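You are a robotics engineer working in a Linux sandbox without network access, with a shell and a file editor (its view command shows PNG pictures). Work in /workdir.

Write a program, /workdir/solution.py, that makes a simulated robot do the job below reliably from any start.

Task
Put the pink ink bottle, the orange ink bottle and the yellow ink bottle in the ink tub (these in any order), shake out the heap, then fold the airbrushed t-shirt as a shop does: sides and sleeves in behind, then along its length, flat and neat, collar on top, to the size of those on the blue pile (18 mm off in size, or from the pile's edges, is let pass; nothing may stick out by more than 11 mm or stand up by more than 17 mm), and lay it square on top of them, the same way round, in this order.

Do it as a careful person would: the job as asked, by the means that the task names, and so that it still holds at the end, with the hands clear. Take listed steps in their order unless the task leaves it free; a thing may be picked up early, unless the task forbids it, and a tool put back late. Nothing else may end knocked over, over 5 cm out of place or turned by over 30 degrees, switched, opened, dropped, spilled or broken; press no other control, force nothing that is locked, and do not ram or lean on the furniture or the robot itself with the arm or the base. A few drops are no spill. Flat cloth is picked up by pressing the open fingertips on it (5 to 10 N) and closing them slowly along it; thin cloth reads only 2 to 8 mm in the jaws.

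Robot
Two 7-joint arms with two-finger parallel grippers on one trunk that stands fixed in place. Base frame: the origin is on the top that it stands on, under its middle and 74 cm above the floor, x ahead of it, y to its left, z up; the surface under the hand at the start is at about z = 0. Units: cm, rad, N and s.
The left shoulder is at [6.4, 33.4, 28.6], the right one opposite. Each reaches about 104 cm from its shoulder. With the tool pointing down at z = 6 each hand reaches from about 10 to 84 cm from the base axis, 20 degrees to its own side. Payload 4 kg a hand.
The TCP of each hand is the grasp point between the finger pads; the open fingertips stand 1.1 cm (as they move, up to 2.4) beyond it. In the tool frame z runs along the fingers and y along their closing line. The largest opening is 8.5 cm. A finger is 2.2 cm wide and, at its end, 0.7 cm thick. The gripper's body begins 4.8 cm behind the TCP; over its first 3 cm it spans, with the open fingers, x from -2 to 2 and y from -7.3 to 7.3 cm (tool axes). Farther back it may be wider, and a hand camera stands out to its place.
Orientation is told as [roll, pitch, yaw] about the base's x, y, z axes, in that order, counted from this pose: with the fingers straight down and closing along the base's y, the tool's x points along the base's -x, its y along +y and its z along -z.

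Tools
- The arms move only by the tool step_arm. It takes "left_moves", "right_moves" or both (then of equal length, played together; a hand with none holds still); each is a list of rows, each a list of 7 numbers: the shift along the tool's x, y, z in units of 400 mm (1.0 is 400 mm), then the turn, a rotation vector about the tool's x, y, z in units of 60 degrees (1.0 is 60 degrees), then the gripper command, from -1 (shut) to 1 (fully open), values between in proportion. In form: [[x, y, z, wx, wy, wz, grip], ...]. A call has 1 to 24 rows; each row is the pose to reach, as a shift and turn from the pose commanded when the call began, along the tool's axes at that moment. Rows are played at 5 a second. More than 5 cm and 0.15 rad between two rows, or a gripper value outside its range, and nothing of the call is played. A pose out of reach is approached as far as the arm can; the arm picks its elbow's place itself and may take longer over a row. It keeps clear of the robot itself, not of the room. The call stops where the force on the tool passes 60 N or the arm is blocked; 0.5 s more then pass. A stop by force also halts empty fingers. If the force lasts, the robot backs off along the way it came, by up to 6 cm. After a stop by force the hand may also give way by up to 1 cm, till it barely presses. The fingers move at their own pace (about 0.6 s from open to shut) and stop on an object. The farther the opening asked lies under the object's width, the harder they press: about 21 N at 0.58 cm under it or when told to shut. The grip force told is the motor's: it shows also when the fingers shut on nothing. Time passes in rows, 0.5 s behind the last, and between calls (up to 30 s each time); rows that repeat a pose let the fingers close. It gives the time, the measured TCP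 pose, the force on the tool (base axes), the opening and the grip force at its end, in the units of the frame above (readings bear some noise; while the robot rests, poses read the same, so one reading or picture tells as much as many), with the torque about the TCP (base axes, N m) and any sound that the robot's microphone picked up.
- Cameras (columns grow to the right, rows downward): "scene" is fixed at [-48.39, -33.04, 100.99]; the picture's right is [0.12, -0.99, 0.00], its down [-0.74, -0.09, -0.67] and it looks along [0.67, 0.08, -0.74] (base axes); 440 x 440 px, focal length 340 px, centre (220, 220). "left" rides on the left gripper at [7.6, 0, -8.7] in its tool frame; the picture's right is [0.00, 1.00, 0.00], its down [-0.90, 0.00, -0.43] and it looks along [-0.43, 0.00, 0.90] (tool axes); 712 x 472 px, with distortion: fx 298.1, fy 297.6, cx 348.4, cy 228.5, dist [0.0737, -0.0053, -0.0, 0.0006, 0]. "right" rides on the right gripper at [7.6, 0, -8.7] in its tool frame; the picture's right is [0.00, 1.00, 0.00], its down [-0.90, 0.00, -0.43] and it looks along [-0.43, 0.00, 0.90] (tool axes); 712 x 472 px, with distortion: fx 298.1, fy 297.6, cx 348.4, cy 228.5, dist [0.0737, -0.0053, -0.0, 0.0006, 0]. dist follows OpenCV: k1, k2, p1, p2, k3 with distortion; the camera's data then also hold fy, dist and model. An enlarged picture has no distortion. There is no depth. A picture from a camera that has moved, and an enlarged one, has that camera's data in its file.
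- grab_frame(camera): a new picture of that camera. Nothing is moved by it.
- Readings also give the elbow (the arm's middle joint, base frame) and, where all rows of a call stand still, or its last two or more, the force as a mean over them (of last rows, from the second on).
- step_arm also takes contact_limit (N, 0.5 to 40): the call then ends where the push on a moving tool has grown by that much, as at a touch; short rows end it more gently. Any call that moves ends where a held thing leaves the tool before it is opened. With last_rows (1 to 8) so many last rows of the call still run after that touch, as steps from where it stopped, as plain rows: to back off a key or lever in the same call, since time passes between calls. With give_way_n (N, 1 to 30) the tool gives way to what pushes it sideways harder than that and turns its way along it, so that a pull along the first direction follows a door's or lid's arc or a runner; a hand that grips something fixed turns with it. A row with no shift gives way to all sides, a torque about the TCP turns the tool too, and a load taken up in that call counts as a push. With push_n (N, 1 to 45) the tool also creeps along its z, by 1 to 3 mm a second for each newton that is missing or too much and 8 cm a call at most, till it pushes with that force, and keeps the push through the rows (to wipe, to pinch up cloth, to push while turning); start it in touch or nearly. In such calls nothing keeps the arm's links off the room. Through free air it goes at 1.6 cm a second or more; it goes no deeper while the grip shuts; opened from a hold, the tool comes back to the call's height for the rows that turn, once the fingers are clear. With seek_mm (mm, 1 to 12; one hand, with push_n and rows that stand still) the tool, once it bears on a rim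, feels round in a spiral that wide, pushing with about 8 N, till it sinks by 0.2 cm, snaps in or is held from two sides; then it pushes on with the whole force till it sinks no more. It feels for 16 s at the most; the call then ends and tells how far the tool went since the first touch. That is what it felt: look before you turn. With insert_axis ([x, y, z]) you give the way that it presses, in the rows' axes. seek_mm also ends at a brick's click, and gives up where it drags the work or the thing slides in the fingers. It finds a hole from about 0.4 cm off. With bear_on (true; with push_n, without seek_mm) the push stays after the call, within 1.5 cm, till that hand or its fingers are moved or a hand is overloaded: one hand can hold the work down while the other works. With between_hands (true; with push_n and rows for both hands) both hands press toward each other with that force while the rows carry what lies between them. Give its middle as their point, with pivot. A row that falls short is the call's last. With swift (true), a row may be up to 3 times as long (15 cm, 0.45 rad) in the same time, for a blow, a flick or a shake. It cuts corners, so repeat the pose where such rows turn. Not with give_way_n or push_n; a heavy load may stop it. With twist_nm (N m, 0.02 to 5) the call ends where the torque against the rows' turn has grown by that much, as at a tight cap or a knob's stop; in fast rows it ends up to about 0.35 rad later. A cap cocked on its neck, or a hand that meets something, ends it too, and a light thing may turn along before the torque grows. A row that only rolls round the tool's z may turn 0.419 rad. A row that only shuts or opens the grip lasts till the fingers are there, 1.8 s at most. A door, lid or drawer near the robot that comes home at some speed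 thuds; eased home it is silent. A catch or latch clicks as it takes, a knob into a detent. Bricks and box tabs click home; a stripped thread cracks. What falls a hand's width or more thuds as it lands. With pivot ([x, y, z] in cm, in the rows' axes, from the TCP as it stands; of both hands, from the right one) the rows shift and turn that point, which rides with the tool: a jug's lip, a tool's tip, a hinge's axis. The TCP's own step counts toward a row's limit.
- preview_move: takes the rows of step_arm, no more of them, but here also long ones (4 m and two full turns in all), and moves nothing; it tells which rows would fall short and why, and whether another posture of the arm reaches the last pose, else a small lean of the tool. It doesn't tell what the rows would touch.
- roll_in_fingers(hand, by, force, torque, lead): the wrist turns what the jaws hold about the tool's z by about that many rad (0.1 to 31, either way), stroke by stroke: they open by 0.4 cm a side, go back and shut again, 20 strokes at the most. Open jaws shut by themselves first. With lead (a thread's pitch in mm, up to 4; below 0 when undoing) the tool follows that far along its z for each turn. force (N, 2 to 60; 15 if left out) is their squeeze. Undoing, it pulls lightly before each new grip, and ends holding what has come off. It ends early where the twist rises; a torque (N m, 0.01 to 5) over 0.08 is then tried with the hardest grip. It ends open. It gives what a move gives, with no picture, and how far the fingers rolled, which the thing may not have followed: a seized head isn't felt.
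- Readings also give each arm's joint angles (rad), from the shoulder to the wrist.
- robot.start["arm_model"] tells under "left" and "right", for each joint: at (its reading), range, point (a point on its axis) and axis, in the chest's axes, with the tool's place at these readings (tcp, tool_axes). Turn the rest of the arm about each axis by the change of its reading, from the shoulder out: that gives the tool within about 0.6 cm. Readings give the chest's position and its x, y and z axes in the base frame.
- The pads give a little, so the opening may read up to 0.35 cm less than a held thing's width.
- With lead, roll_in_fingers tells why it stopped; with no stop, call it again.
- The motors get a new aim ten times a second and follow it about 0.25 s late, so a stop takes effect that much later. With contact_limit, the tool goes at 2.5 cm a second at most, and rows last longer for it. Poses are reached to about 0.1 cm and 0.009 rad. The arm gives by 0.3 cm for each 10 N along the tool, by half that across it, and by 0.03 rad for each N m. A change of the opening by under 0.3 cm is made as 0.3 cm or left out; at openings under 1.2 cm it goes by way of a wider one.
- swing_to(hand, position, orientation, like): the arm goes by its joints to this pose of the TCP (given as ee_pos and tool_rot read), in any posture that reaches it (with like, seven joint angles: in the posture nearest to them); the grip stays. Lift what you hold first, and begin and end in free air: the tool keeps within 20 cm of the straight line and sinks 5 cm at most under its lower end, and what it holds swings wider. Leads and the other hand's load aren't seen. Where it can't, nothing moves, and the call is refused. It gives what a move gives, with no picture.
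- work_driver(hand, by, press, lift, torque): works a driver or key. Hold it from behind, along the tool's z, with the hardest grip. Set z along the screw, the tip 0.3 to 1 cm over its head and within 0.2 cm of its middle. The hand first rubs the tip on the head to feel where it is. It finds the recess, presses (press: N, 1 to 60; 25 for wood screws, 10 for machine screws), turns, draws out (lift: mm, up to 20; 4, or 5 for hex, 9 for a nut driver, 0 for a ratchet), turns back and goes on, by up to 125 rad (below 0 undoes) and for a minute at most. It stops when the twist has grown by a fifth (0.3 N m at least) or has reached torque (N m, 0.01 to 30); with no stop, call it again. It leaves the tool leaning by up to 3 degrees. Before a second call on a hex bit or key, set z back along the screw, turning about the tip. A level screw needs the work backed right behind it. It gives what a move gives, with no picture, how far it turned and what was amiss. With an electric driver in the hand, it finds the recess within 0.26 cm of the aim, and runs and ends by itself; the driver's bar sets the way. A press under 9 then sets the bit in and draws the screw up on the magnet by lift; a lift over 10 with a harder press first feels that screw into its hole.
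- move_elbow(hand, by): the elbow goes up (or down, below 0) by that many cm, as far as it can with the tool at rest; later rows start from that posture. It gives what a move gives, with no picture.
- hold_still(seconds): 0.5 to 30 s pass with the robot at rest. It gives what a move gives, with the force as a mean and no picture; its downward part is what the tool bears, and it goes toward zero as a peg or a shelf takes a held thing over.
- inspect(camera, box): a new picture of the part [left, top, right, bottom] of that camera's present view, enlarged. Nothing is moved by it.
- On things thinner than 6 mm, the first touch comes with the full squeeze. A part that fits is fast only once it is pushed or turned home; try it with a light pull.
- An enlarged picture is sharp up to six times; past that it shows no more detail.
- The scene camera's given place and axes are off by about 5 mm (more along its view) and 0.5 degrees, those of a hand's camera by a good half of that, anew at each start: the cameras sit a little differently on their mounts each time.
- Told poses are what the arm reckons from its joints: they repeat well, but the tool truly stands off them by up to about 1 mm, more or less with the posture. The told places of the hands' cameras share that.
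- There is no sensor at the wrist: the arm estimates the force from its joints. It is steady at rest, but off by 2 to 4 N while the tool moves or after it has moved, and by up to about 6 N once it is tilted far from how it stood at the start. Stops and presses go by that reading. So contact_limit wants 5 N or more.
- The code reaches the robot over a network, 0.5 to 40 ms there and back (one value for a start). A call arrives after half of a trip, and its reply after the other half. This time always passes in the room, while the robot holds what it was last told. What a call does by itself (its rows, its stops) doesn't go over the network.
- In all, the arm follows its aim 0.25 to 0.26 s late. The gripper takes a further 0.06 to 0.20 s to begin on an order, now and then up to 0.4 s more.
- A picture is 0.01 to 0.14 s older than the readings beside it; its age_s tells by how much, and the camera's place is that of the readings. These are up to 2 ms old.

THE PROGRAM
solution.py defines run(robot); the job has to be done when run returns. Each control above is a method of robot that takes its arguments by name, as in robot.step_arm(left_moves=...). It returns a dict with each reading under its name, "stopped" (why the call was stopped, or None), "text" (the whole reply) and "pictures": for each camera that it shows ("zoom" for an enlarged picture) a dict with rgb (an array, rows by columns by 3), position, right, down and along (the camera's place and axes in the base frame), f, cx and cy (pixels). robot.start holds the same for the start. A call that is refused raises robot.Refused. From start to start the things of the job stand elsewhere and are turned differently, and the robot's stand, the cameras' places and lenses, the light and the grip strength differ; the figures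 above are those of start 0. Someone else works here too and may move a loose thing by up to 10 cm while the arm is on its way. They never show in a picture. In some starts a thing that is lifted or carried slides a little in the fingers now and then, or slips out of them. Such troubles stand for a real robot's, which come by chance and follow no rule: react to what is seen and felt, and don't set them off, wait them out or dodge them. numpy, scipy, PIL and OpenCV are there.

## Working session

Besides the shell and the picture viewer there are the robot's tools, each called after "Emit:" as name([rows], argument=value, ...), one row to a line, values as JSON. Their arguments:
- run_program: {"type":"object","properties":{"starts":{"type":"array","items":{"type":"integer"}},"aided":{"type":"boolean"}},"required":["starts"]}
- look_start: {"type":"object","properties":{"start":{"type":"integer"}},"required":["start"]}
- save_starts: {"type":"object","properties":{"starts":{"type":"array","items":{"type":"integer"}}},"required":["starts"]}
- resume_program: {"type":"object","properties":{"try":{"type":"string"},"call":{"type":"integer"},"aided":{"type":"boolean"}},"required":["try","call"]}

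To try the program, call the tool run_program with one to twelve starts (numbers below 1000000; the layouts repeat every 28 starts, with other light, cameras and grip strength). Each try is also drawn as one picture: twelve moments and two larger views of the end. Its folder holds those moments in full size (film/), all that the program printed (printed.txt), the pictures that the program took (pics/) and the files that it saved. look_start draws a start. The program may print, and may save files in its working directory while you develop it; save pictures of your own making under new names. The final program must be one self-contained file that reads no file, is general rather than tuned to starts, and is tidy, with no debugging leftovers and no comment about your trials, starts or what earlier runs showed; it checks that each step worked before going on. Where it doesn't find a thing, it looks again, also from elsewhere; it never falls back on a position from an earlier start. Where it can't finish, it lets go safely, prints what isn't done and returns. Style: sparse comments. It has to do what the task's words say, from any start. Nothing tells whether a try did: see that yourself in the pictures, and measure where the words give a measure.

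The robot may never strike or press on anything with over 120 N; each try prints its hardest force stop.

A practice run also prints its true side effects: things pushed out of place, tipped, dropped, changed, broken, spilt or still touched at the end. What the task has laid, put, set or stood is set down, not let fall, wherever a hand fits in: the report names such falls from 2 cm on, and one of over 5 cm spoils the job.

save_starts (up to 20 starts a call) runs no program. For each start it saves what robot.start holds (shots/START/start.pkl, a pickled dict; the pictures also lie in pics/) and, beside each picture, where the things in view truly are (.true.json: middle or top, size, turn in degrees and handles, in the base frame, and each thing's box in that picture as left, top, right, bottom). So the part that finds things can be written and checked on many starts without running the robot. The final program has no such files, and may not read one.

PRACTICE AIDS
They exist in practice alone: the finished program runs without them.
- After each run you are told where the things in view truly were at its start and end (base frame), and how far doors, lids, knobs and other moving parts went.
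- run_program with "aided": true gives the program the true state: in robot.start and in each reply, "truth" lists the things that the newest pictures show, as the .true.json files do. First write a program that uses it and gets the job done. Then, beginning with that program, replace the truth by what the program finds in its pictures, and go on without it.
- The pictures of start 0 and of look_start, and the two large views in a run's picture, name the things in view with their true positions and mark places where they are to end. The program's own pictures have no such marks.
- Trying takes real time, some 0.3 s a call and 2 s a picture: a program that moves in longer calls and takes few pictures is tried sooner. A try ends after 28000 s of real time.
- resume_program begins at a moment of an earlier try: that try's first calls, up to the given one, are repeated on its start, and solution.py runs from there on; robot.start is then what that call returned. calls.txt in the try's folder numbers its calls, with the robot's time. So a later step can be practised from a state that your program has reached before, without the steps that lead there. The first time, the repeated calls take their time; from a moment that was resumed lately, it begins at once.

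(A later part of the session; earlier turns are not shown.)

```bash
cd /workdir; cat src/p1*
```

```text
"""Tidy the ink bottles away, shake out the t-shirt, fold it and lay it on the pile.

Lengths are in cm, angles in rad, all in the base frame. A hand's state is the vector
[x, y, z, yaw, lean x, lean y, opening]: yaw is where the camera side faces, lean is
the tilt of the fingers from straight down.
"""
import itertools

import cv2
import numpy as np
from scipy import ndimage, optimize
from scipy.spatial.transform import Rotation

HANDS = ('left', 'right')
OTHER = {'left': 'right', 'right': 'left'}
SHOULDER = {'left': np.array([6., 33., 28.58]), 'right': np.array([6., -33., 28.58])}
JOINT_SIGN = {'left': np.array([-1, 1, 1, 1, 1, 1, 1]), 'right': np.array([1, 1, -1, 1, -1, 1, -1])}
JOINT_RANGE = np.array([3., 2.17, 3., 2.53, 3., 2.04, 3.])
UPPER_ARM, FOREARM, WRIST_TO_TCP = 42.08, 31.43, 30.95
OPEN = 8.5
CAMERA_AT = np.array([7.6, 0., -8.7])
CAMERA_AXES = np.array([[0., 1., 0.], [-.903, 0., -.43], [-.43, 0., .903]])
MAST = np.array([[-.5 - .266 * (z - 12), 0., z, 2.8] for z in range(12, 80, 5)] + [[-14., 0., 88., 11.]])


class Failed(Exception):
    """A step that cannot be completed."""


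class Slipped(Failed):
    """A hand has lost what it held."""


# ---------------------------------------------------------------- geometry

def norm(v):
    return np.linalg.norm(v, axis=-1)


def unit(v):
    v = np.asarray(v, float)
    return v / (norm(v)[..., None] + 1e-9)


def wrap(a):
    return (a + np.pi) % (2 * np.pi) - np.pi


def heading(a):
    return np.stack([np.cos(a), np.sin(a)], -1)


def angle(v):
    v = np.asarray(v)
    return np.arctan2(v[..., 1], v[..., 0])


def perp(v):
    v = np.asarray(v)
    return np.stack([-v[..., 1], v[..., 0]], -1)


def at_height(xy, z):
    xy = np.asarray(xy, float)[..., :2]
    return np.concatenate([xy, np.broadcast_to(z, xy.shape[:-1])[..., None]], -1)


def product(*ranges):
    return np.stack(np.meshgrid(*ranges, indexing='ij'), -1).reshape(-1, len(ranges)).astype(float)


def to_world(frame, local):
    """Points given in a frame [x, y, angle], in the base frame."""
    frame, local = np.asarray(frame, float), np.asarray(local, float)
    e = heading(frame[..., 2])
    return frame[..., :2] + local[..., :1] * e + local[..., 1:2] * perp(e)


def to_local(frame, points):
    frame = np.asarray(frame, float)
    e, d = heading(frame[..., 2]), np.asarray(points, float)[..., :2] - frame[..., :2]
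    return np.stack([(d * e).sum(-1), (d * perp(e)).sum(-1)], -1)


def rot(x, y, z):
    v = np.stack(np.broadcast_arrays(x, y, z), -1).astype(float)
    return Rotation.from_rotvec(v.reshape(-1, 3)).as_matrix().reshape(v.shape[:-1] + (3, 3))


def state(xy, z, yaw, lean=(0., 0.), opening=OPEN):
    xy, lean = np.asarray(xy, float), np.asarray(lean, float)
    return np.stack(np.broadcast_arrays(xy[..., 0], xy[..., 1], z, yaw, lean[..., 0], lean[..., 1], opening),
                    -1).astype(float)


def changed(s, shift=(0., 0., 0.), z=None, opening=None):
    s = np.array(s, float)
    s[..., :len(shift)] += shift
    if z is not None:
        s[..., 2] = z
    if opening is not None:
        s[..., 6] = opening
    return s


def tool_axes(s):
    return rot(s[..., 5], -s[..., 4], 0) @ rot(0, 0, s[..., 3]) * [1, -1, -1]


def azimuth(hand, xy):
    return angle(np.asarray(xy)[..., :2] - SHOULDER[hand][:2])


def tip_length(opening):
    """How far the fingertips stand beyond the TCP."""
    return 2.4 - 1.3 * (np.maximum(np.asarray(opening) - 1., 0) / 7.5) ** 2.15


def tips_of(s):
    """The place on the bench under the shut fingertips."""
    return s[..., :2] + tip_length(0.) * np.sinc(norm(s[..., 4:6]) / np.pi)[..., None] * s[..., 4:6]


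# ---------------------------------------------------------------- the arms and the room

HAND_BALLS = np.array([  # x, y, share of the opening added to y, z, radius (tool frame)
    [0, 0, 0, -31, 6.], [0, 0, 0, -24, 4.9], [0, 0, 0, -18, 4.7], [0, 0, 0, -12, 4.2], [0, 0, 0, -8.5, 3.6],
    [5.5, 3, 0, -17, 2.4], [5.5, -3, 0, -17, 2.4], [7.4, 0, 0, -10, 2.8],
    [0, 3.6, .18, -7, 2.2], [0, -3.6, -.18, -7, 2.2], [0, 1.3, .5, -3, 1.4], [0, -1.3, -.5, -3, 1.4],
    [0, .4, .5, .3, 1.], [0, -.4, -.5, .3, 1.]])
BALL_RADII = np.r_[7.5, 7., 7., 7., 7.8, 6., 5.5, 5.5, HAND_BALLS[:, 4]]


def arm_balls(hand, s, elbow):
    """The centres of the balls that fill the arm."""
    shoulder, axes = SHOULDER[hand], tool_axes(s)
    wrist = s[..., :3] - WRIST_TO_TCP * axes[..., 2]
    local = np.stack(np.broadcast_arrays(HAND_BALLS[:, 0], HAND_BALLS[:, 1] + HAND_BALLS[:, 2] * s[..., 6:],
                                         HAND_BALLS[:, 3]), -1)
    return np.concatenate([
        shoulder + (elbow - shoulder)[..., None, :] * np.linspace(0, 1, 5)[:, None],
        elbow[..., None, :] + (wrist - elbow)[..., None, :] * np.array([.25, .5, .75])[:, None],
        s[..., None, :3] + local @ np.swapaxes(axes, -1, -2)], -2)


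def posture(hand, s):
    """The joint angles and balls of the arm with its elbow up, and the slack to its limits."""
    axes = tool_axes(s)
    v = s[..., :3] - WRIST_TO_TCP * axes[..., 2] - SHOULDER[hand]
    reach, q1 = norm(v), angle(v)
    q4 = np.arccos(np.clip((reach ** 2 - UPPER_ARM ** 2 - FOREARM ** 2) / (2 * UPPER_ARM * FOREARM), -1, 1))
    q2 = np.arctan2(norm(v[..., :2]), v[..., 2]) - np.arctan2(FOREARM * np.sin(q4), UPPER_ARM + FOREARM * np.cos(q4))
    m = rot(0, -q2 - q4, 0) @ rot(0, 0, -q1) @ axes
    side = np.where(m[..., 0, 2] < 0, -1, 1)
    q5, q6 = angle(side[..., None] * m[..., :2, 2]), side * np.arccos(np.clip(m[..., 2, 2], -1, 1))
    q7 = np.arctan2(-side * m[..., 2, 1], side * m[..., 2, 0])
    elbow = SHOULDER[hand] + UPPER_ARM * at_height(heading(q1) * np.sin(q2)[..., None], np.cos(q2))
    twist = np.where(np.abs(q6) < .5, np.abs(wrap(q5 + q7)) + .3, np.abs(q7))
    joints = np.min([2.7 - np.abs(q1), 2.1 - q2, 2. - np.abs(q6), 2.85 - twist, 3.3 - np.abs(s[..., 3] - q1)], 0)
    slack = np.min([1.5 * (72.8 - reach), 1.5 * (reach - 25.), norm(v[..., :2]) - 12., 25 * joints], 0)
    return np.stack([q1, q2, 0 * q1, q4, q5, q6, q7], -1) * JOINT_SIGN[hand], arm_balls(hand, s, elbow), slack


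def follow(hand, joints, rows):
    """The balls and the slack along the rows, for an arm that moves its joints as little as it can."""
    q, elbows, slack = np.array(joints) * JOINT_SIGN[hand], [], []
    for place, goal in zip(rows[:, :3] - SHOULDER[hand], tool_axes(rows) * [-1, -1, 1]):
        for share in (1 / 4, 1 / 3, 1 / 2, 1.):
            axes, points, spins = np.eye(3), [np.zeros(3)], []
            for i, length in enumerate((0, 0, UPPER_ARM, 0, FOREARM, 0, WRIST_TO_TCP)):
                c, s = np.cos(q[i]), np.sin(q[i])
                spins.append(axes[:, 2 - i % 2])
                axes = axes @ ([[c, 0, s], [0, 1, 0], [-s, 0, c]] if i % 2 else [[c, -s, 0], [s, c, 0], [0, 0, 1]])
                points.append(points[-1] + length * axes[:, 2])
            jacobian = np.hstack([np.cross(spins, points[-1] - points[:-1]) / 100, spins]).T
            turn = goal @ axes.T
            error = np.r_[(place - points[-1]) / 100, (turn - turn.T)[[2, 0, 1], [1, 2, 0]] / 2]
            q = q + share * jacobian.T @ np.linalg.solve(jacobian @ jacobian.T + 1e-5 * np.eye(6), error)
        elbows.append(SHOULDER[hand] + points[3])
        slack.append(25 * (JOINT_RANGE - np.abs(q)).min())
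    return arm_balls(hand, rows, np.array(elbows)), np.array(slack)


def arm_gap(balls, other):
    gap = norm(balls[..., :, None, :] - other[..., None, :, :]) - BALL_RADII[:, None] - BALL_RADII
    return gap.min((-1, -2)) - 2.5


class Block:
    """An upright prism on the bench: a rectangle with rounded corners, and a height."""

    def __init__(self, frame, size, height, radius=0.):
        self.frame, self.size = np.array(frame, float), np.array(size, float)
        self.height, self.radius = height, radius

    @property
    def xy(self):
        return self.frame[:2]

    def distance(self, xy):
        d = np.abs(to_local(self.frame, xy)) - self.size / 2
        return norm(np.maximum(d, 0)) + np.minimum(d.max(-1), 0) - self.radius

    def corners(self):
        return to_world(self.frame, np.array([[1, 1], [-1, 1], [-1, -1], [1, -1]]) * (self.size / 2 + self.radius))


class Lump:
    """An upright prism round some points of the bench."""
    NORMALS = heading(np.arange(16) * np.pi / 8)

    def __init__(self, points, height):
        self.xy, self.reach, self.height = points.mean(0), (points @ self.NORMALS.T).max(0), height

    def distance(self, xy):
        return (np.asarray(xy)[..., :2] @ self.NORMALS.T - self.reach).max(-1)


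class Room:
    """The bench, the walls along it and whatever stands on it."""

    def __init__(self, bench, walls):
        self.bench, self.walls = bench, walls
        self.things = {'mast': Block([-2, 0, 0], [12, 2], 12.5, 3.5)}
        for hand in HANDS:
            self.things[hand] = Block([*SHOULDER[hand][:2], 0], [0, 0], 28., 5.2)

    def wall_gap(self, xy):
        across = to_local(self.bench.frame, xy)[..., 1]
        return np.min([self.bench.size[1] / 2 - side * across for side in self.walls], 0)

    def free(self, xy, overhang=0., ignore=()):
        """How far a point on the bench is from everything that cloth should not lie on."""
        gaps = [thing.distance(xy) for name, thing in self.things.items() if name not in ignore]
        return np.min(gaps + [self.wall_gap(xy), overhang - self.bench.distance(xy)], 0)

    def clearance(self, hand, balls, ignore=()):
        """The gap between an arm and the room; near the bench and low things less of it is needed."""
        far, radii = balls[..., 3:, :], BALL_RADII[3:]
        gaps = [(self.wall_gap(far) - radii).min(-1) - .7, 3 * (balls[..., :-4, 2] - BALL_RADII[:-4]).min(-1)]
        for name, thing in self.things.items():
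            if name not in ignore:
                side, above = thing.distance(far[..., 2:, :]), far[..., 2:, 2] - thing.height
                gap = (np.hypot(np.maximum(side, 0), np.maximum(above, 0)) - radii[2:]).min(-1)
                gaps.append(gap - 1. if thing.height > 12 else 2 * gap)
        up = unit(MAST[-2, :3] - MAST[0, :3])
        nearest = MAST[0, :3] + np.clip((far - MAST[0, :3]) @ up, 0, 70)[..., None] * up
        mast = np.minimum(norm(far - nearest) - MAST[0, 3], norm(far - MAST[-1, :3]) - MAST[-1, 3])
        gaps += [(mast - radii).min(-1) - 1.5, (norm(far - SHOULDER[OTHER[hand]]) - radii).min(-1) - 9.]
        return np.min(gaps, 0)

    def margin(self, hand, s, other=None, ignore=()):
        """The least of the arm's slack to its limits and its clearance from the room and the other arm's balls."""
        _, balls, slack = posture(hand, s)
        margin = np.minimum(slack, self.clearance(hand, balls, ignore))
        return margin if other is None else np.minimum(margin, arm_gap(balls, other))


def subdivide(keys, step=4.6, turn=.135):
    """Rows that lead through the key states of one or both hands, in step with each other."""
    keys = {hand: np.asarray(k, float) for hand, k in keys.items()}
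    counts = 1
    for k in keys.values():
        turns = Rotation.from_matrix(tool_axes(k[:-1] + .01 * np.diff(k, axis=0)) @ np.swapaxes(tool_axes(k[:-1]), 1, 2))
        needed = np.maximum(norm(np.diff(k[:, :3], axis=0)) / step, 100 * turns.magnitude() / turn)
        counts = np.maximum(counts, np.ceil(needed - 1e-6).astype(int))
    return {hand: np.concatenate([np.linspace(a, b, n + 1)[1:] for a, b, n in zip(k, k[1:], counts)])
            for hand, k in keys.items()}


def arc(hand, a, b, radius=None, n=7):
    """Key states from a to b that swing round the shoulder."""
    centre, t = SHOULDER[hand][:2], np.linspace(0, 1, n)
    az = np.linspace(azimuth(hand, a), azimuth(hand, b), n)
    r = np.linspace(norm(a[:2] - centre), norm(b[:2] - centre), n)
    if radius is not None:
        r += (radius - r) * np.minimum(1, 3 * np.minimum(t, 1 - t))
    keys = np.linspace(a, b, n)
    keys[:, :2] = centre + r[:, None] * heading(az)
    lean = np.linspace(to_local([0, 0, az[0]], a[4:6]), to_local([0, 0, az[-1]], b[4:6]), n)
    keys[:, 4:6] = lean[:, :1] * heading(az) + lean[:, 1:] * perp(heading(az))
    return keys


LEANS = product(np.arange(-.45, 1.55, .15), [-.5, -.25, 0., .25, .5])


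def fit_leans(room, hand, keys, fixed=(0,), other=None, ignore=()):
    """The keys with the least and smoothest leans that keep the arm clear and in reach, and their cost."""
    keys = np.asarray(keys, float)
    out = heading(azimuth(hand, keys))[:, None]
    options = np.repeat(keys[:, None], len(LEANS), 1)
    options[..., 4:6] = LEANS[:, :1] * out + LEANS[:, 1:] * perp(out)
    options[..., :2] += tips_of(keys)[:, None] - tips_of(options)
    for i in fixed:
        options[i] = keys[i]
    margin = room.margin(hand, options, None if other is None else other[..., None, :, :], ignore)
    cost = norm(options[..., 4:6]) ** 2 + .12 * np.maximum(5 - margin, 0) ** 2
    total, links = cost[0], []
    for i in range(1, len(keys)):
        length = max(norm(keys[i, :3] - keys[i - 1, :3]), 1.)
        step = total[:, None] + 40 / length * norm(options[i - 1, :, None, 4:6] - options[i, None, :, 4:6]) ** 2
        links.append(step.argmin(0))
        total = step.min(0) + cost[i]
    chosen = [total.argmin()]
    for link in links[::-1]:
        chosen.append(link[chosen[-1]])
    return options[np.arange(len(keys)), chosen[::-1]], total.min()
```

```bash
cd /workdir; cat src/p2* src/p3*
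```

```text
# ---------------------------------------------------------------- pictures

INKS = {'pink': (175, 228), 'orange': (250, 295), 'yellow': (295, 328)}  # hue, degrees


class View:
    """A picture with its camera; colours are told relative to the green of the bench."""

    def __init__(self, picture, hand=None, bench_colour=None):
        self.rgb = np.asarray(picture['rgb'])
        self.position = np.array(picture['position'], float)
        self.axes = np.array([picture[k] for k in ('right', 'down', 'along')], float)
        self.focal = np.array([picture['f'], picture.get('fy') or picture['f']])
        self.centre = np.array([picture['cx'], picture['cy']])
        self.dist = np.zeros(5) if picture.get('dist') is None else np.array(picture['dist'], float)
        self.hand, self.post, self.hiders = hand, None, np.zeros((0, 4))
        smooth = cv2.GaussianBlur(self.rgb.astype(np.float32), (0, 0), .8)
        red, green, blue = np.moveaxis(smooth, -1, 0)
        clipped = (blue > 247) & (blue > green - 5) & (green > red + 30)
        blue[clipped] = np.maximum(blue, 1.85 * green - .85 * red)[clipped]
        log = np.log(smooth + 6)
        self.light = log.mean(-1)
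        colour = np.stack([2 * log[..., 1] - log[..., 0] - log[..., 2], log[..., 2] - log[..., 0]], -1)
        self.bench_colour = self._bench_colour(colour, bench_colour)
        self.green, self.blue = np.moveaxis(colour - self.bench_colour, -1, 0)

    def _bench_colour(self, colour, known):
        colour = colour[::3, ::3][self.light[::3, ::3] > 3.9]
        estimate = known
        if known is None:
            greenish = colour[(colour[:, 0] > .24) & (np.abs(colour[:, 1] - .08) < .28)]
            estimate = np.median(greenish, 0) if len(greenish) > 300 else np.array([.37, .08])
        for _ in range(3):
            near = colour[norm(colour - estimate) < .11]
            if len(near) > 800:
                estimate = np.median(near, 0)
        return estimate

    def pixel(self, points):
        d = (np.asarray(points, float) - self.position) @ self.axes.T
        xy = d[..., :2] / np.maximum(d[..., 2:], 1e-3)
        r2 = np.minimum((xy ** 2).sum(-1, keepdims=True), 4)
        xy = xy * (1 + self.dist[0] * r2 + self.dist[1] * r2 ** 2)
        return np.clip(xy * self.focal + self.centre, -9999, 9999)

    def ray(self, pixels):
        seen = (np.asarray(pixels, float) - self.centre) / self.focal
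        xy = seen
        for _ in range(8):
            r2 = (xy ** 2).sum(-1, keepdims=True)
            xy = seen / (1 + self.dist[0] * r2 + self.dist[1] * r2 ** 2)
        return unit(at_height(xy, 1.) @ self.axes)

    def ground(self, pixels, z=0.):
        ray = self.ray(pixels)
        return self.position[:2] + ray[..., :2] * (z - self.position[2]) / np.minimum(ray[..., 2:], -1e-3)

    def sample(self, layer, points):
        uv = self.pixel(points)
        return ndimage.map_coordinates(np.asarray(layer, np.float32), [uv[..., 1], uv[..., 0]], order=1)

    def sees(self, points):
        points = np.asarray(points, float)
        uv = self.pixel(points)
        seen = ((uv >= 1) & (uv <= np.array(self.rgb.shape[1::-1]) - 2)).all(-1)
        d = points[seen] - self.position
        clear = past_fingers(d @ self.axes.T) if self.hand else np.ones(len(d), bool)
        length, rays = norm(d), unit(d)
        for *centre, radius in self.hiders:
            offset = np.array(centre) - self.position
            along = rays @ offset
            nearest = np.clip(along, 0, length)
            clear &= offset @ offset - nearest * (2 * along - nearest) > radius ** 2
        seen[seen] = clear
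        return seen

    def behind(self, block, xy):
        """Whether the block stands on these points of the bench or hides them."""
        rise = np.linspace(0, block.height, 5 if block.height > 6 else 3) / self.position[2]
        return np.min([block.distance(xy + share * (self.position[:2] - xy)) for share in rise], 0) < .4

    def bench(self):
        return (np.abs(self.green) < .15) & (np.abs(self.blue) < .15)

    def shirt_blue(self):
        """From 0 on the bench to 1 on the shirts."""
        return np.clip((self.blue - .6 * self.green) / .42, 0, 1)

    def grey(self):
        return (np.abs(self.green + .35) < .19) & (np.abs(self.blue + .05) < .2)

    def inked(self, ink=None):
        """Where the picture is strongly pink, orange or yellow, or has one of these inks' hue."""
        green, blue = self.green + .35, self.blue + .09
        if ink is None:
            return (np.hypot(green, blue) > .55) & (blue < -.1) & (blue < -.8 * green)
        hue = np.degrees(np.arctan2(blue, green)) % 360
        return (np.hypot(green, blue) > .85) & (hue > INKS[ink][0]) & (hue < INKS[ink][1])

    def shirt(self):
        return np.maximum(self.shirt_blue(), self.inked())


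def past_fingers(d):
    """Whether directions in a hand camera's axes pass the open gripper."""
    x, y = np.abs(d[..., 0]) / np.maximum(d[..., 2], 1e-3), d[..., 1] / np.maximum(d[..., 2], 1e-3)
    return (d[..., 2] > 0) & ((y < .12) | ((x < .29) & (y < .55)) | ((x > .7) & (y < .36)))


class Grid:
    """A top-down raster of part of the bench."""

    def __init__(self, points, border, cell):
        points = np.asarray(points, float).reshape(-1, 2)
        self.origin, self.cell = points.min(0) - border, cell
        rows, columns = np.ceil((np.ptp(points, axis=0) + 2 * border) / cell).astype(int)
        self.xy = self.origin + cell * product(range(rows), range(columns)).reshape(rows, columns, 2)

    def sample(self, layer, xy, outside=0.):
        index = (np.asarray(xy, float)[..., :2] - self.origin) / self.cell
        flat = index.reshape(-1, 2).T
        return ndimage.map_coordinates(np.asarray(layer, np.float32), flat, order=1, cval=outside).reshape(index.shape[:-1])

    def disc(self, radius):
        size = 2 * int(round(radius / self.cell)) + 1
        return cv2.getStructuringElement(cv2.MORPH_ELLIPSE, (size, size))

    def opened(self, mask, radius):
        return cv2.morphologyEx(mask.astype(np.uint8), cv2.MORPH_OPEN, self.disc(radius)) > 0

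    def closed(self, mask, radius):
        return cv2.morphologyEx(mask.astype(np.uint8), cv2.MORPH_CLOSE, self.disc(radius)) > 0

    def parts(self, mask, least):
        """The connected parts of at least that area, largest first."""
        labels, _ = ndimage.label(mask)
        areas = np.bincount(labels.ravel())[1:] * self.cell ** 2
        return [labels == i + 1 for i in np.argsort(-areas) if areas[i] >= least]

    def area(self, mask):
        return mask.sum() * self.cell ** 2

    def outline(self, mask):
        contours, _ = cv2.findContours(mask.astype(np.uint8), cv2.RETR_EXTERNAL, cv2.CHAIN_APPROX_NONE)
        return self.origin + self.cell * max(contours, key=len)[:, 0, ::-1]

    def depth(self, mask):
        """Signed distance from the mask's edge, positive inside."""
        return self.cell * (ndimage.distance_transform_edt(mask) - ndimage.distance_transform_edt(~mask) + .5 - mask)


class Mosaic:
    """Views laid over a grid at height z; steep and near views count most, and blocks hide what is behind them."""

    def __init__(self, grid, views, z=0., blocks=()):
        points = at_height(grid.xy, z)
        self.parts, total = [], np.zeros(points.shape[:2])
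        for view in views:
            seen = view.sees(points)
            for block in blocks:
                near = seen & (block.distance(grid.xy) < 1 + block.height * norm(view.position - points) / view.position[2])
                seen[near] = ~view.behind(block, grid.xy[near])
            d = view.position - points[seen]
            weight = (view.focal[0] / 5 / norm(d) * (d[:, 2] / norm(d)) ** 2) ** 4
            self.parts.append((view, seen, view.pixel(points[seen]).T[::-1], weight))
            total[seen] += weight
        self.seen, self.total = total > 0, np.maximum(total, 1e-12)

    def __call__(self, layer_of):
        merged = np.zeros_like(self.total)
        for view, seen, pixels, weight in self.parts:
            merged[seen] += weight * ndimage.map_coordinates(np.asarray(layer_of(view), np.float32), pixels, order=1)
        return merged / self.total


def block_round(points, height):
    """The smallest rectangle round the points, its first axis the longer one."""
    centre, size, turn = cv2.minAreaRect(np.asarray(points, np.float32))
    if size[0] < size[1]:
        size, turn = size[::-1], turn + 90
    return Block([*centre, np.radians(turn)], size, height)


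def find_bench(views):
    """The bench's top, and the long sides of it that may have a wall (a wall shades the top beside it)."""
    grid = Grid([[-110, -130], [130, 130]], 0, .5)
    parts = grid.parts(grid.opened(Mosaic(grid, views)(View.bench) > .5, 1.5), 300)
    if not parts:
        raise Failed('the bench is not in sight')
    bench = block_round(np.concatenate([grid.outline(part) for part in parts]), 0.)
    half, shade = bench.size / 2, {}
    for side in (-1, 1):
        along = np.arange(5 - half[0], half[0] - 5)
        rim, inner = (at_height(to_world(bench.frame, product(along, [side * (half[1] - inset)])), 0.) for inset in (2, 16))
        darker = []
        for view in views:
            good = np.all([view.sees(p) & (view.sample(view.bench(), p) > .5) for p in (rim, inner)], 0)
            darker.extend((view.sample(view.light, inner) - view.sample(view.light, rim))[good])
        shade[side] = np.median(darker) if len(darker) > 10 else 0.
        if any(side * to_local(bench.frame, view.position)[1] > half[1] + 2 for view in views):
            shade[side] = -1.
    return bench, [side for side in shade if shade[side] > shade[-side] - .05]



def fit_rectangle(grid, evidence, size, height, free_size=False):
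    """The rectangle that best parts the evidence (1 thing, -1 not, 0 unseen), and how well it does."""
    def weights(distance):
        return np.where(distance < -2, .3, -np.tanh(distance / .25) * (distance < 2))

    evidence, best = evidence.astype(np.float32), None
    patch = Grid([[0, 0]], grid.cell * np.ceil((norm(size) / 2 + 2) / grid.cell), grid.cell)
    for turn in np.arange(24) * np.pi / 24:
        kernel = weights(Block([0, 0, turn], size, 0).distance(patch.xy)).astype(np.float32)
        score = cv2.filter2D(evidence, -1, kernel, borderType=cv2.BORDER_CONSTANT)
        if best is None or score.max() > best[0]:
            best = score.max(), [*grid.xy.reshape(-1, 2)[score.argmax()], turn]
    near = Block(best[1], size, 0).distance(grid.xy) < 5
    xy, evidence = grid.xy[near], evidence[near]

    def block(p):
        return Block(best[1] + p[:3] * [1, 1, .1], size + (p[3:] if free_size else 0), height)

    def misfit(p):
        w = weights(block(p).distance(xy))
        return -(w @ evidence) / np.abs(w).sum()

    count = 5 if free_size else 3
    simplex = np.vstack([np.zeros(count), .6 * np.eye(count)])
    fit = optimize.minimize(misfit, simplex[0], method='Nelder-Mead',
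                            options={'initial_simplex': simplex, 'xatol': .04, 'fatol': 1e-3})
    return block(fit.x), -fit.fun

# ---------------------------------------------------------------- moving and looking

class Script(dict):
    """Rows of states for one or both hands, built up piece by piece."""

    def __init__(self, start):
        super().__init__({hand: np.zeros((0, 7)) for hand in start})
        self.last = {hand: np.array(s, float) for hand, s in start.items()}

    def to(self, keys, step=4.6, turn=.135):
        keys = {hand: np.vstack([self.last[hand], keys[hand]]) for hand in self}
        for hand, rows in subdivide(keys, step, turn).items():
            self[hand], self.last[hand] = np.vstack([self[hand], rows]), rows[-1]
        return self

    def by(self, shift=(0., 0., 0.), z=None, opening=None, step=4.6):
        return self.to({hand: changed(s, shift, z, opening) for hand, s in self.last.items()}, step)

    def wait(self, rows):
        for _ in range(rows):
            self.by()
        return self


class Rig:
    """The robot: keeps track of what each hand was told, and plans its moves through free air."""

    def __init__(self, robot):
        self.robot, self.reading = robot, dict(robot.start)
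        self.aim, self.colours, self.room, self.posts = {}, {}, None, {}
        for hand in HANDS:
            self.aim[hand] = self.measured(hand)

    def measured(self, hand):
        r = self.reading
        axes = Rotation.from_euler('xyz', r[hand + '_tool_rot']).as_matrix() * [-1, 1, -1]
        lean = unit(axes[:2, 2]) * np.arccos(np.clip(-axes[2, 2], -1, 1))
        yaw = angle((rot(-lean[1], lean[0], 0) @ axes)[:2, 0])
        position = np.array(r[hand + '_ee_pos'], float)
        if hand in self.aim:
            near, opening = self.aim[hand][3], self.aim[hand][6]
        else:
            near = azimuth(hand, position) - .8 * JOINT_SIGN[hand][6] * r[hand + '_joint angles'][6]
            opening = min(self.width(hand), OPEN)
        return state(position, position[2], near + wrap(yaw - near), lean, opening)

    def width(self, hand):
        return self.reading[hand + '_width']

    def force(self, hand):
        return np.array(self.reading[hand + '_force'], float)

    def call(self, tool, **arguments):
        reply = getattr(self.robot, tool)(**arguments)
        self.reading.update(reply)
        return reply

    def script(self, *hands):
        return Script({hand: self.aim[hand] for hand in hands})

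    def balls(self, hand):
        return arm_balls(hand, self.aim[hand], np.array(self.reading[hand + '_elbow'], float))

    def play(self, rows, **options):
        """Plays the hands' rows; returns why they were stopped, or None."""
        scale = 3 if options.get('swift') else 1
        while len(next(iter(rows.values()))):
            rows, moves = self.script(*rows).to(rows, 4.9 * scale, .145 * scale), {}
            for hand in rows:
                now, axes = rows[hand][:24], tool_axes(self.aim[hand])
                turn = Rotation.from_matrix(axes.T @ tool_axes(now)).as_rotvec()
                moves[hand + '_moves'] = np.hstack([(now[:, :3] - self.aim[hand][:3]) @ axes / 40, turn / (np.pi / 3),
                                                    np.clip(2 * now[:, 6:] / OPEN - 1, -1, 1)]).tolist()
            stopped = self.call('step_arm', **moves, **options)['stopped']
            for hand in rows:
                now = rows[hand][:24]
                self.aim[hand] = now[norm(now[:, :3] - self.reading[hand + '_ee_pos']).argmin() if stopped else -1].copy()
                error = self.measured(hand) - self.aim[hand]
                if stopped or 'push_n' in options or norm(error[:3]) > 1.2 or norm(error[3:6]) > .06:
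                    self.aim[hand] += error
                elif self.aim[hand][2] > 8 and self.aim[hand][6] > 3:
                    self.aim[hand] += .5 * error
            if stopped and 'left the tool' in stopped:
                raise Slipped(stopped)
            if stopped:
                return stopped
            rows = {hand: r[24:] for hand, r in rows.items()}
        return None

    def margin(self, rows, ignore=(), alone=False, drift=False):
        """Row by row, the least margin of the moving hands, with their elbows up or drifting as they will."""
        arms = {hand: follow(hand, self.reading[hand + '_joint angles'], r) if drift else posture(hand, r)[1:]
                for hand, r in rows.items()}
        gaps = [np.minimum(slack, self.room.clearance(hand, balls, ignore)) for hand, (balls, slack) in arms.items()]
        if not alone:
            gaps.append(arm_gap(*(arms[hand][0] if hand in arms else self.balls(hand) for hand in HANDS)))
        return np.min(gaps, 0)

    def glide(self, rows, ignore=()):
        """Plays rows through free air, pausing to lift an elbow that would drift into something."""
        while len(next(iter(rows.values()))):
            astray = self.margin(rows, ignore, drift=True) < np.minimum(self.margin(rows, ignore), 3.) - 1.
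            count = len(astray)
            if astray.any():
                aloft = np.flatnonzero(np.min([r[:, 2] for r in rows.values()], 0) > 8)
                before = aloft[aloft < astray.argmax() - 1]
                count = 1 + (before[-1] if len(before) else astray.argmax() + 1)
            stopped = self.play({hand: r[:count] for hand, r in rows.items()})
            if stopped:
                raise Failed(stopped)
            rows = {hand: r[count:] for hand, r in rows.items()}
            if count < len(astray):
                for hand in rows:
                    self.settle(hand, 2.5)

    def settle(self, hand, allowed=5.):
        """Brings a wandering elbow back up."""
        joints, balls, _ = posture(hand, self.aim[hand])
        twisted = np.abs(joints - self.reading[hand + '_joint angles']).max() > 1.2 and abs(joints[5]) > .4
        if self.aim[hand][2] > 8 and (twisted or norm(balls[4] - self.reading[hand + '_elbow']) > allowed):
            self.swing(hand, self.aim[hand])

    def let_go(self, hand, low=3.5):
        """Lowers what the hand may still hold, opens it and takes it up."""
        if self.aim[hand][6] < 1 and self.width(hand) > .15 and self.aim[hand][2] > low:
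            try:
                self.play(self.script(hand).by(z=min(self.aim[hand][2], low + 11)))
                self.play(self.script(hand).by(z=low, step=.5), contact_limit=7)
            except Slipped:
                pass
        self.play(self.script(hand).by(opening=max(self.aim[hand][6], 5.)).wait(2)
                  .by(z=max(self.aim[hand][2], low + 12)).by(opening=OPEN))

    def unwind(self):
        """Rolls each hand until its camera faces away from its shoulder, the middle of the wrist's range."""
        keys = {}
        for hand in HANDS:
            keys[hand] = self.aim[hand].copy()
            keys[hand][3], keys[hand][6] = azimuth(hand, keys[hand]), OPEN
        self.play(self.script(*HANDS).to(keys))

    def way(self, hand, goal, other, floor=0., ignore=()):
        """The shortest way to a state that clears the room and the other arm's balls, and its margin."""
        start = self.aim[hand]
        ends = self.room.margin(hand, np.array([start, goal]), other, ignore)
        need, best = min(2.5, ends.min() - .2), None
        lowest = max(floor, min(start[2], goal[2]) + 3, 10.)
        options = [[goal]] if min(start[2], goal[2]) >= max(floor, 10.) else []
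        for radius in (None, 52., 62.):
            for z in (lowest, max(lowest, 20.), max(lowest, 30.), max(lowest, 42.)):
                a, b = changed(start, z=max(start[2], z)), changed(goal, z=max(goal[2], z))
                a[6] = goal[6] if start[6] > goal[6] > 3 else start[6]
                options.append(np.vstack([arc(hand, a, b, radius), goal]))
        for refit in (False, True):
            for keys in options[::3] if refit else options:
                if refit:
                    keys = fit_leans(self.room, hand, np.vstack([start, keys]), (0, -1), other, ignore)[0][1:]
                script = Script({hand: start}).to({hand: keys})
                margin = self.room.margin(hand, script[hand], other, ignore).min()
                score = 30 * min(margin - need, 0) - len(script[hand])
                if best is None or score > best[0]:
                    best = score, script, margin
            if best[2] >= need:
                break
        return best[1], best[2] - min(need, 0.)

    def travel(self, hand, goal, floor=0., ignore=(), sight=None, gap=1.):
        """Takes a hand to a state through free air; the other arm first makes room if it has to."""
        script, margin = self.way(hand, goal, self.balls(OTHER[hand]), floor, ignore)
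        if margin < gap or sight is not None:
            alone, free = self.way(hand, goal, None, floor, ignore)
            if self.make_room(OTHER[hand], (alone if free > margin + .5 else script)[hand], sight):
                script, margin = self.way(hand, goal, self.balls(OTHER[hand]), floor, ignore)
        if margin < -.5:
            raise Failed(f'the {hand} arm finds no clear way')
        self.glide(script, ignore)
        if norm(self.aim[hand][:3] - goal[:3]) > 1 and self.aim[hand][2] > 8:
            self.swing(hand, goal)
        if norm(self.aim[hand][:3] - goal[:3]) > 1:
            raise Failed(f'the {hand} arm did not get there')

    def swing(self, hand, goal):
        orientation = Rotation.from_matrix(tool_axes(goal) * [-1, 1, -1]).as_euler('xyz')
        try:
            self.call('swing_to', hand=hand, position=goal[:3].tolist(), orientation=orientation.tolist(),
                      like=posture(hand, goal)[0].tolist())
        except self.robot.Refused:
            return
        self.aim[hand] = self.measured(hand)

    def posts_of(self, hand):
        """Clear states high over the bench, to look from or to wait at."""
        if hand not in self.posts:
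            az, r, z, out, side, roll = product(np.arange(-2.4, 2.5, .2), [34, 43, 52, 61, 70, 79], [26, 38, 50, 62, 72],
                                                [.1, .4, .7, 1.], [-.4, 0, .4], [-1.6, -.8, 0, .8, 1.6]).T
            e = heading(az)
            posts = state(SHOULDER[hand][:2] + r[:, None] * e, z, az + roll, out[:, None] * e + side[:, None] * perp(e))
            posts = posts[self.room.bench.distance(posts) < 12]
            self.posts[hand] = posts[self.room.margin(hand, posts) > 4]
        return self.posts[hand]

    def effort(self, hand, states):
        d = states - self.aim[hand]
        return np.maximum(norm(d[..., :3]), 33 * norm(d[..., 3:6]))

    def make_room(self, hand, rows, sight=None):
        """Moves an idle hand off the other arm's rows and its lines of sight; says whether it had to."""
        busy = posture(OTHER[hand], rows[np.linspace(0, len(rows) - 1, min(len(rows), 14)).astype(int)])[1]

        def room_left(balls):
            gap = np.min([arm_gap(balls, b) for b in busy], 0)
            if sight is not None:
                gap = np.minimum(gap, (norm(balls[..., 3:, None, :] - sight) - BALL_RADII[3:, None]).min((-1, -2)))
            return gap

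        if room_left(self.balls(hand)) > 3:
            return False
        posts = self.posts_of(hand)
        posts = posts[np.abs(posts[:, 3] - azimuth(hand, posts)) < .1][::2]
        score = np.minimum(room_left(posture(hand, posts)[1]), 12) - .03 * self.effort(hand, posts)
        for goal in posts[np.argsort(-score)[:40:4]]:
            script, margin = self.way(hand, changed(goal, opening=OPEN * (self.aim[hand][6] > 1)), self.balls(OTHER[hand]))
            if margin > 0:
                self.glide(script)
                self.settle(hand)
                return True
        return False

    def view(self, camera, picture=None):
        picture = picture or self.call('grab_frame', camera=camera)['pictures'][camera]
        view = View(picture, camera if camera in HANDS else None, self.colours.get(camera))
        self.colours[camera] = view.bench_colour
        hiders = [MAST, [[-2, 0, 6, 8.5]]]
        for hand in HANDS:
            balls = np.column_stack([self.balls(hand), BALL_RADII])
            hiders += [balls[:5] if hand == camera else balls, [[*SHOULDER[hand][:2], z, 5.8] for z in range(2, 27, 6)]]
        view.hiders, view.post = np.concatenate(hiders), np.copy(self.aim.get(camera))
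        return view

    def sight(self, hand, posts, points):
        """How well each point is seen from each post: 0 if hidden, more if near and from above."""
        axes = tool_axes(posts)
        eye = posts[:, :3] + axes @ CAMERA_AT
        d = points - eye[:, None]
        local = d @ (axes @ CAMERA_AXES.T)
        x, y = (local[..., i] / np.maximum(local[..., 2], 1e-3) for i in (0, 1))
        seen = (local[..., 2] > 0) & (np.abs(x) < 1.) & (y > -.68) & ((y < .09) | ((np.abs(x) < .25) & (y < .48)))
        length = norm(d)
        for foot, radius in [(SHOULDER[h][:2], 8.) for h in HANDS] + [(np.array([-2., 0.]), 5.)]:
            t = np.clip(((foot - eye[:, None, :2]) * d[..., :2]).sum(-1) / (norm(d[..., :2]) ** 2 + 1e-6), 0, 1)
            nearest = eye[:, None] + t[..., None] * d
            seen &= (norm(nearest[..., :2] - foot) > radius) | (t > .97)
        return seen * (d[..., 2] / length) ** 2 * (50 / length) ** .5

    def look(self, points, hands=HANDS, avoid=(), apart=8.):
        """Goes where the points are best seen from, and returns the view."""
        options = []
        for hand in hands:
            posts = self.posts_of(hand)
            sight = self.sight(hand, posts, points)
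            score = (sight > 0).mean(1) * 2 + sight.mean(1) - .0012 * self.effort(hand, posts)
            for place in avoid:
                score -= apart / 40 * (norm(posts[:, :3] - place[:3]) < apart)
            options += [(score[i], hand, posts[i]) for i in np.argsort(-score)[:12:3]]
        for _, hand, post in sorted(options, key=lambda option: -option[0]):
            eye = post[:3] + tool_axes(post) @ CAMERA_AT
            some = points[np.linspace(0, len(points) - 1, min(len(points), 12)).astype(int)]
            try:
                self.travel(hand, post, sight=np.linspace(eye, some, 8).reshape(-1, 3))
            except Failed:
                continue
            return self.view(hand)
        raise Failed('no place to look from')

    def survey(self, views, thorough):
        """Adds views from both hands until every part of the bench has been seen about that well."""
        half = self.room.bench.size / 2
        spots = at_height(to_world(self.room.bench.frame, product(np.linspace(-half[0] - 3, half[0] + 3, 24),
                                                                 np.linspace(2 - half[1], half[1] - 2, 11))), 0.)
        spots = spots[self.room.free(spots, 9) > 1]
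        known = np.zeros(len(spots))
        for _ in range(5):
            options = []
            for hand in HANDS:
                posts = self.posts_of(hand)[::3]
                gain = np.maximum(np.minimum(self.sight(hand, posts, spots), thorough) - known, 0).mean(1)
                gain -= .0002 * self.effort(hand, posts)
                options += [(gain[i], hand, posts[i]) for i in np.argsort(-gain)[:9:3]]
            for gain, hand, post in sorted(options, key=lambda option: -option[0]):
                if gain < .012:
                    return
                try:
                    self.travel(hand, post)
                except Failed:
                    continue
                views.append(self.view(hand))
                known = np.maximum(known, self.sight(hand, post[None], spots)[0] * views[-1].sees(spots))
                break
```

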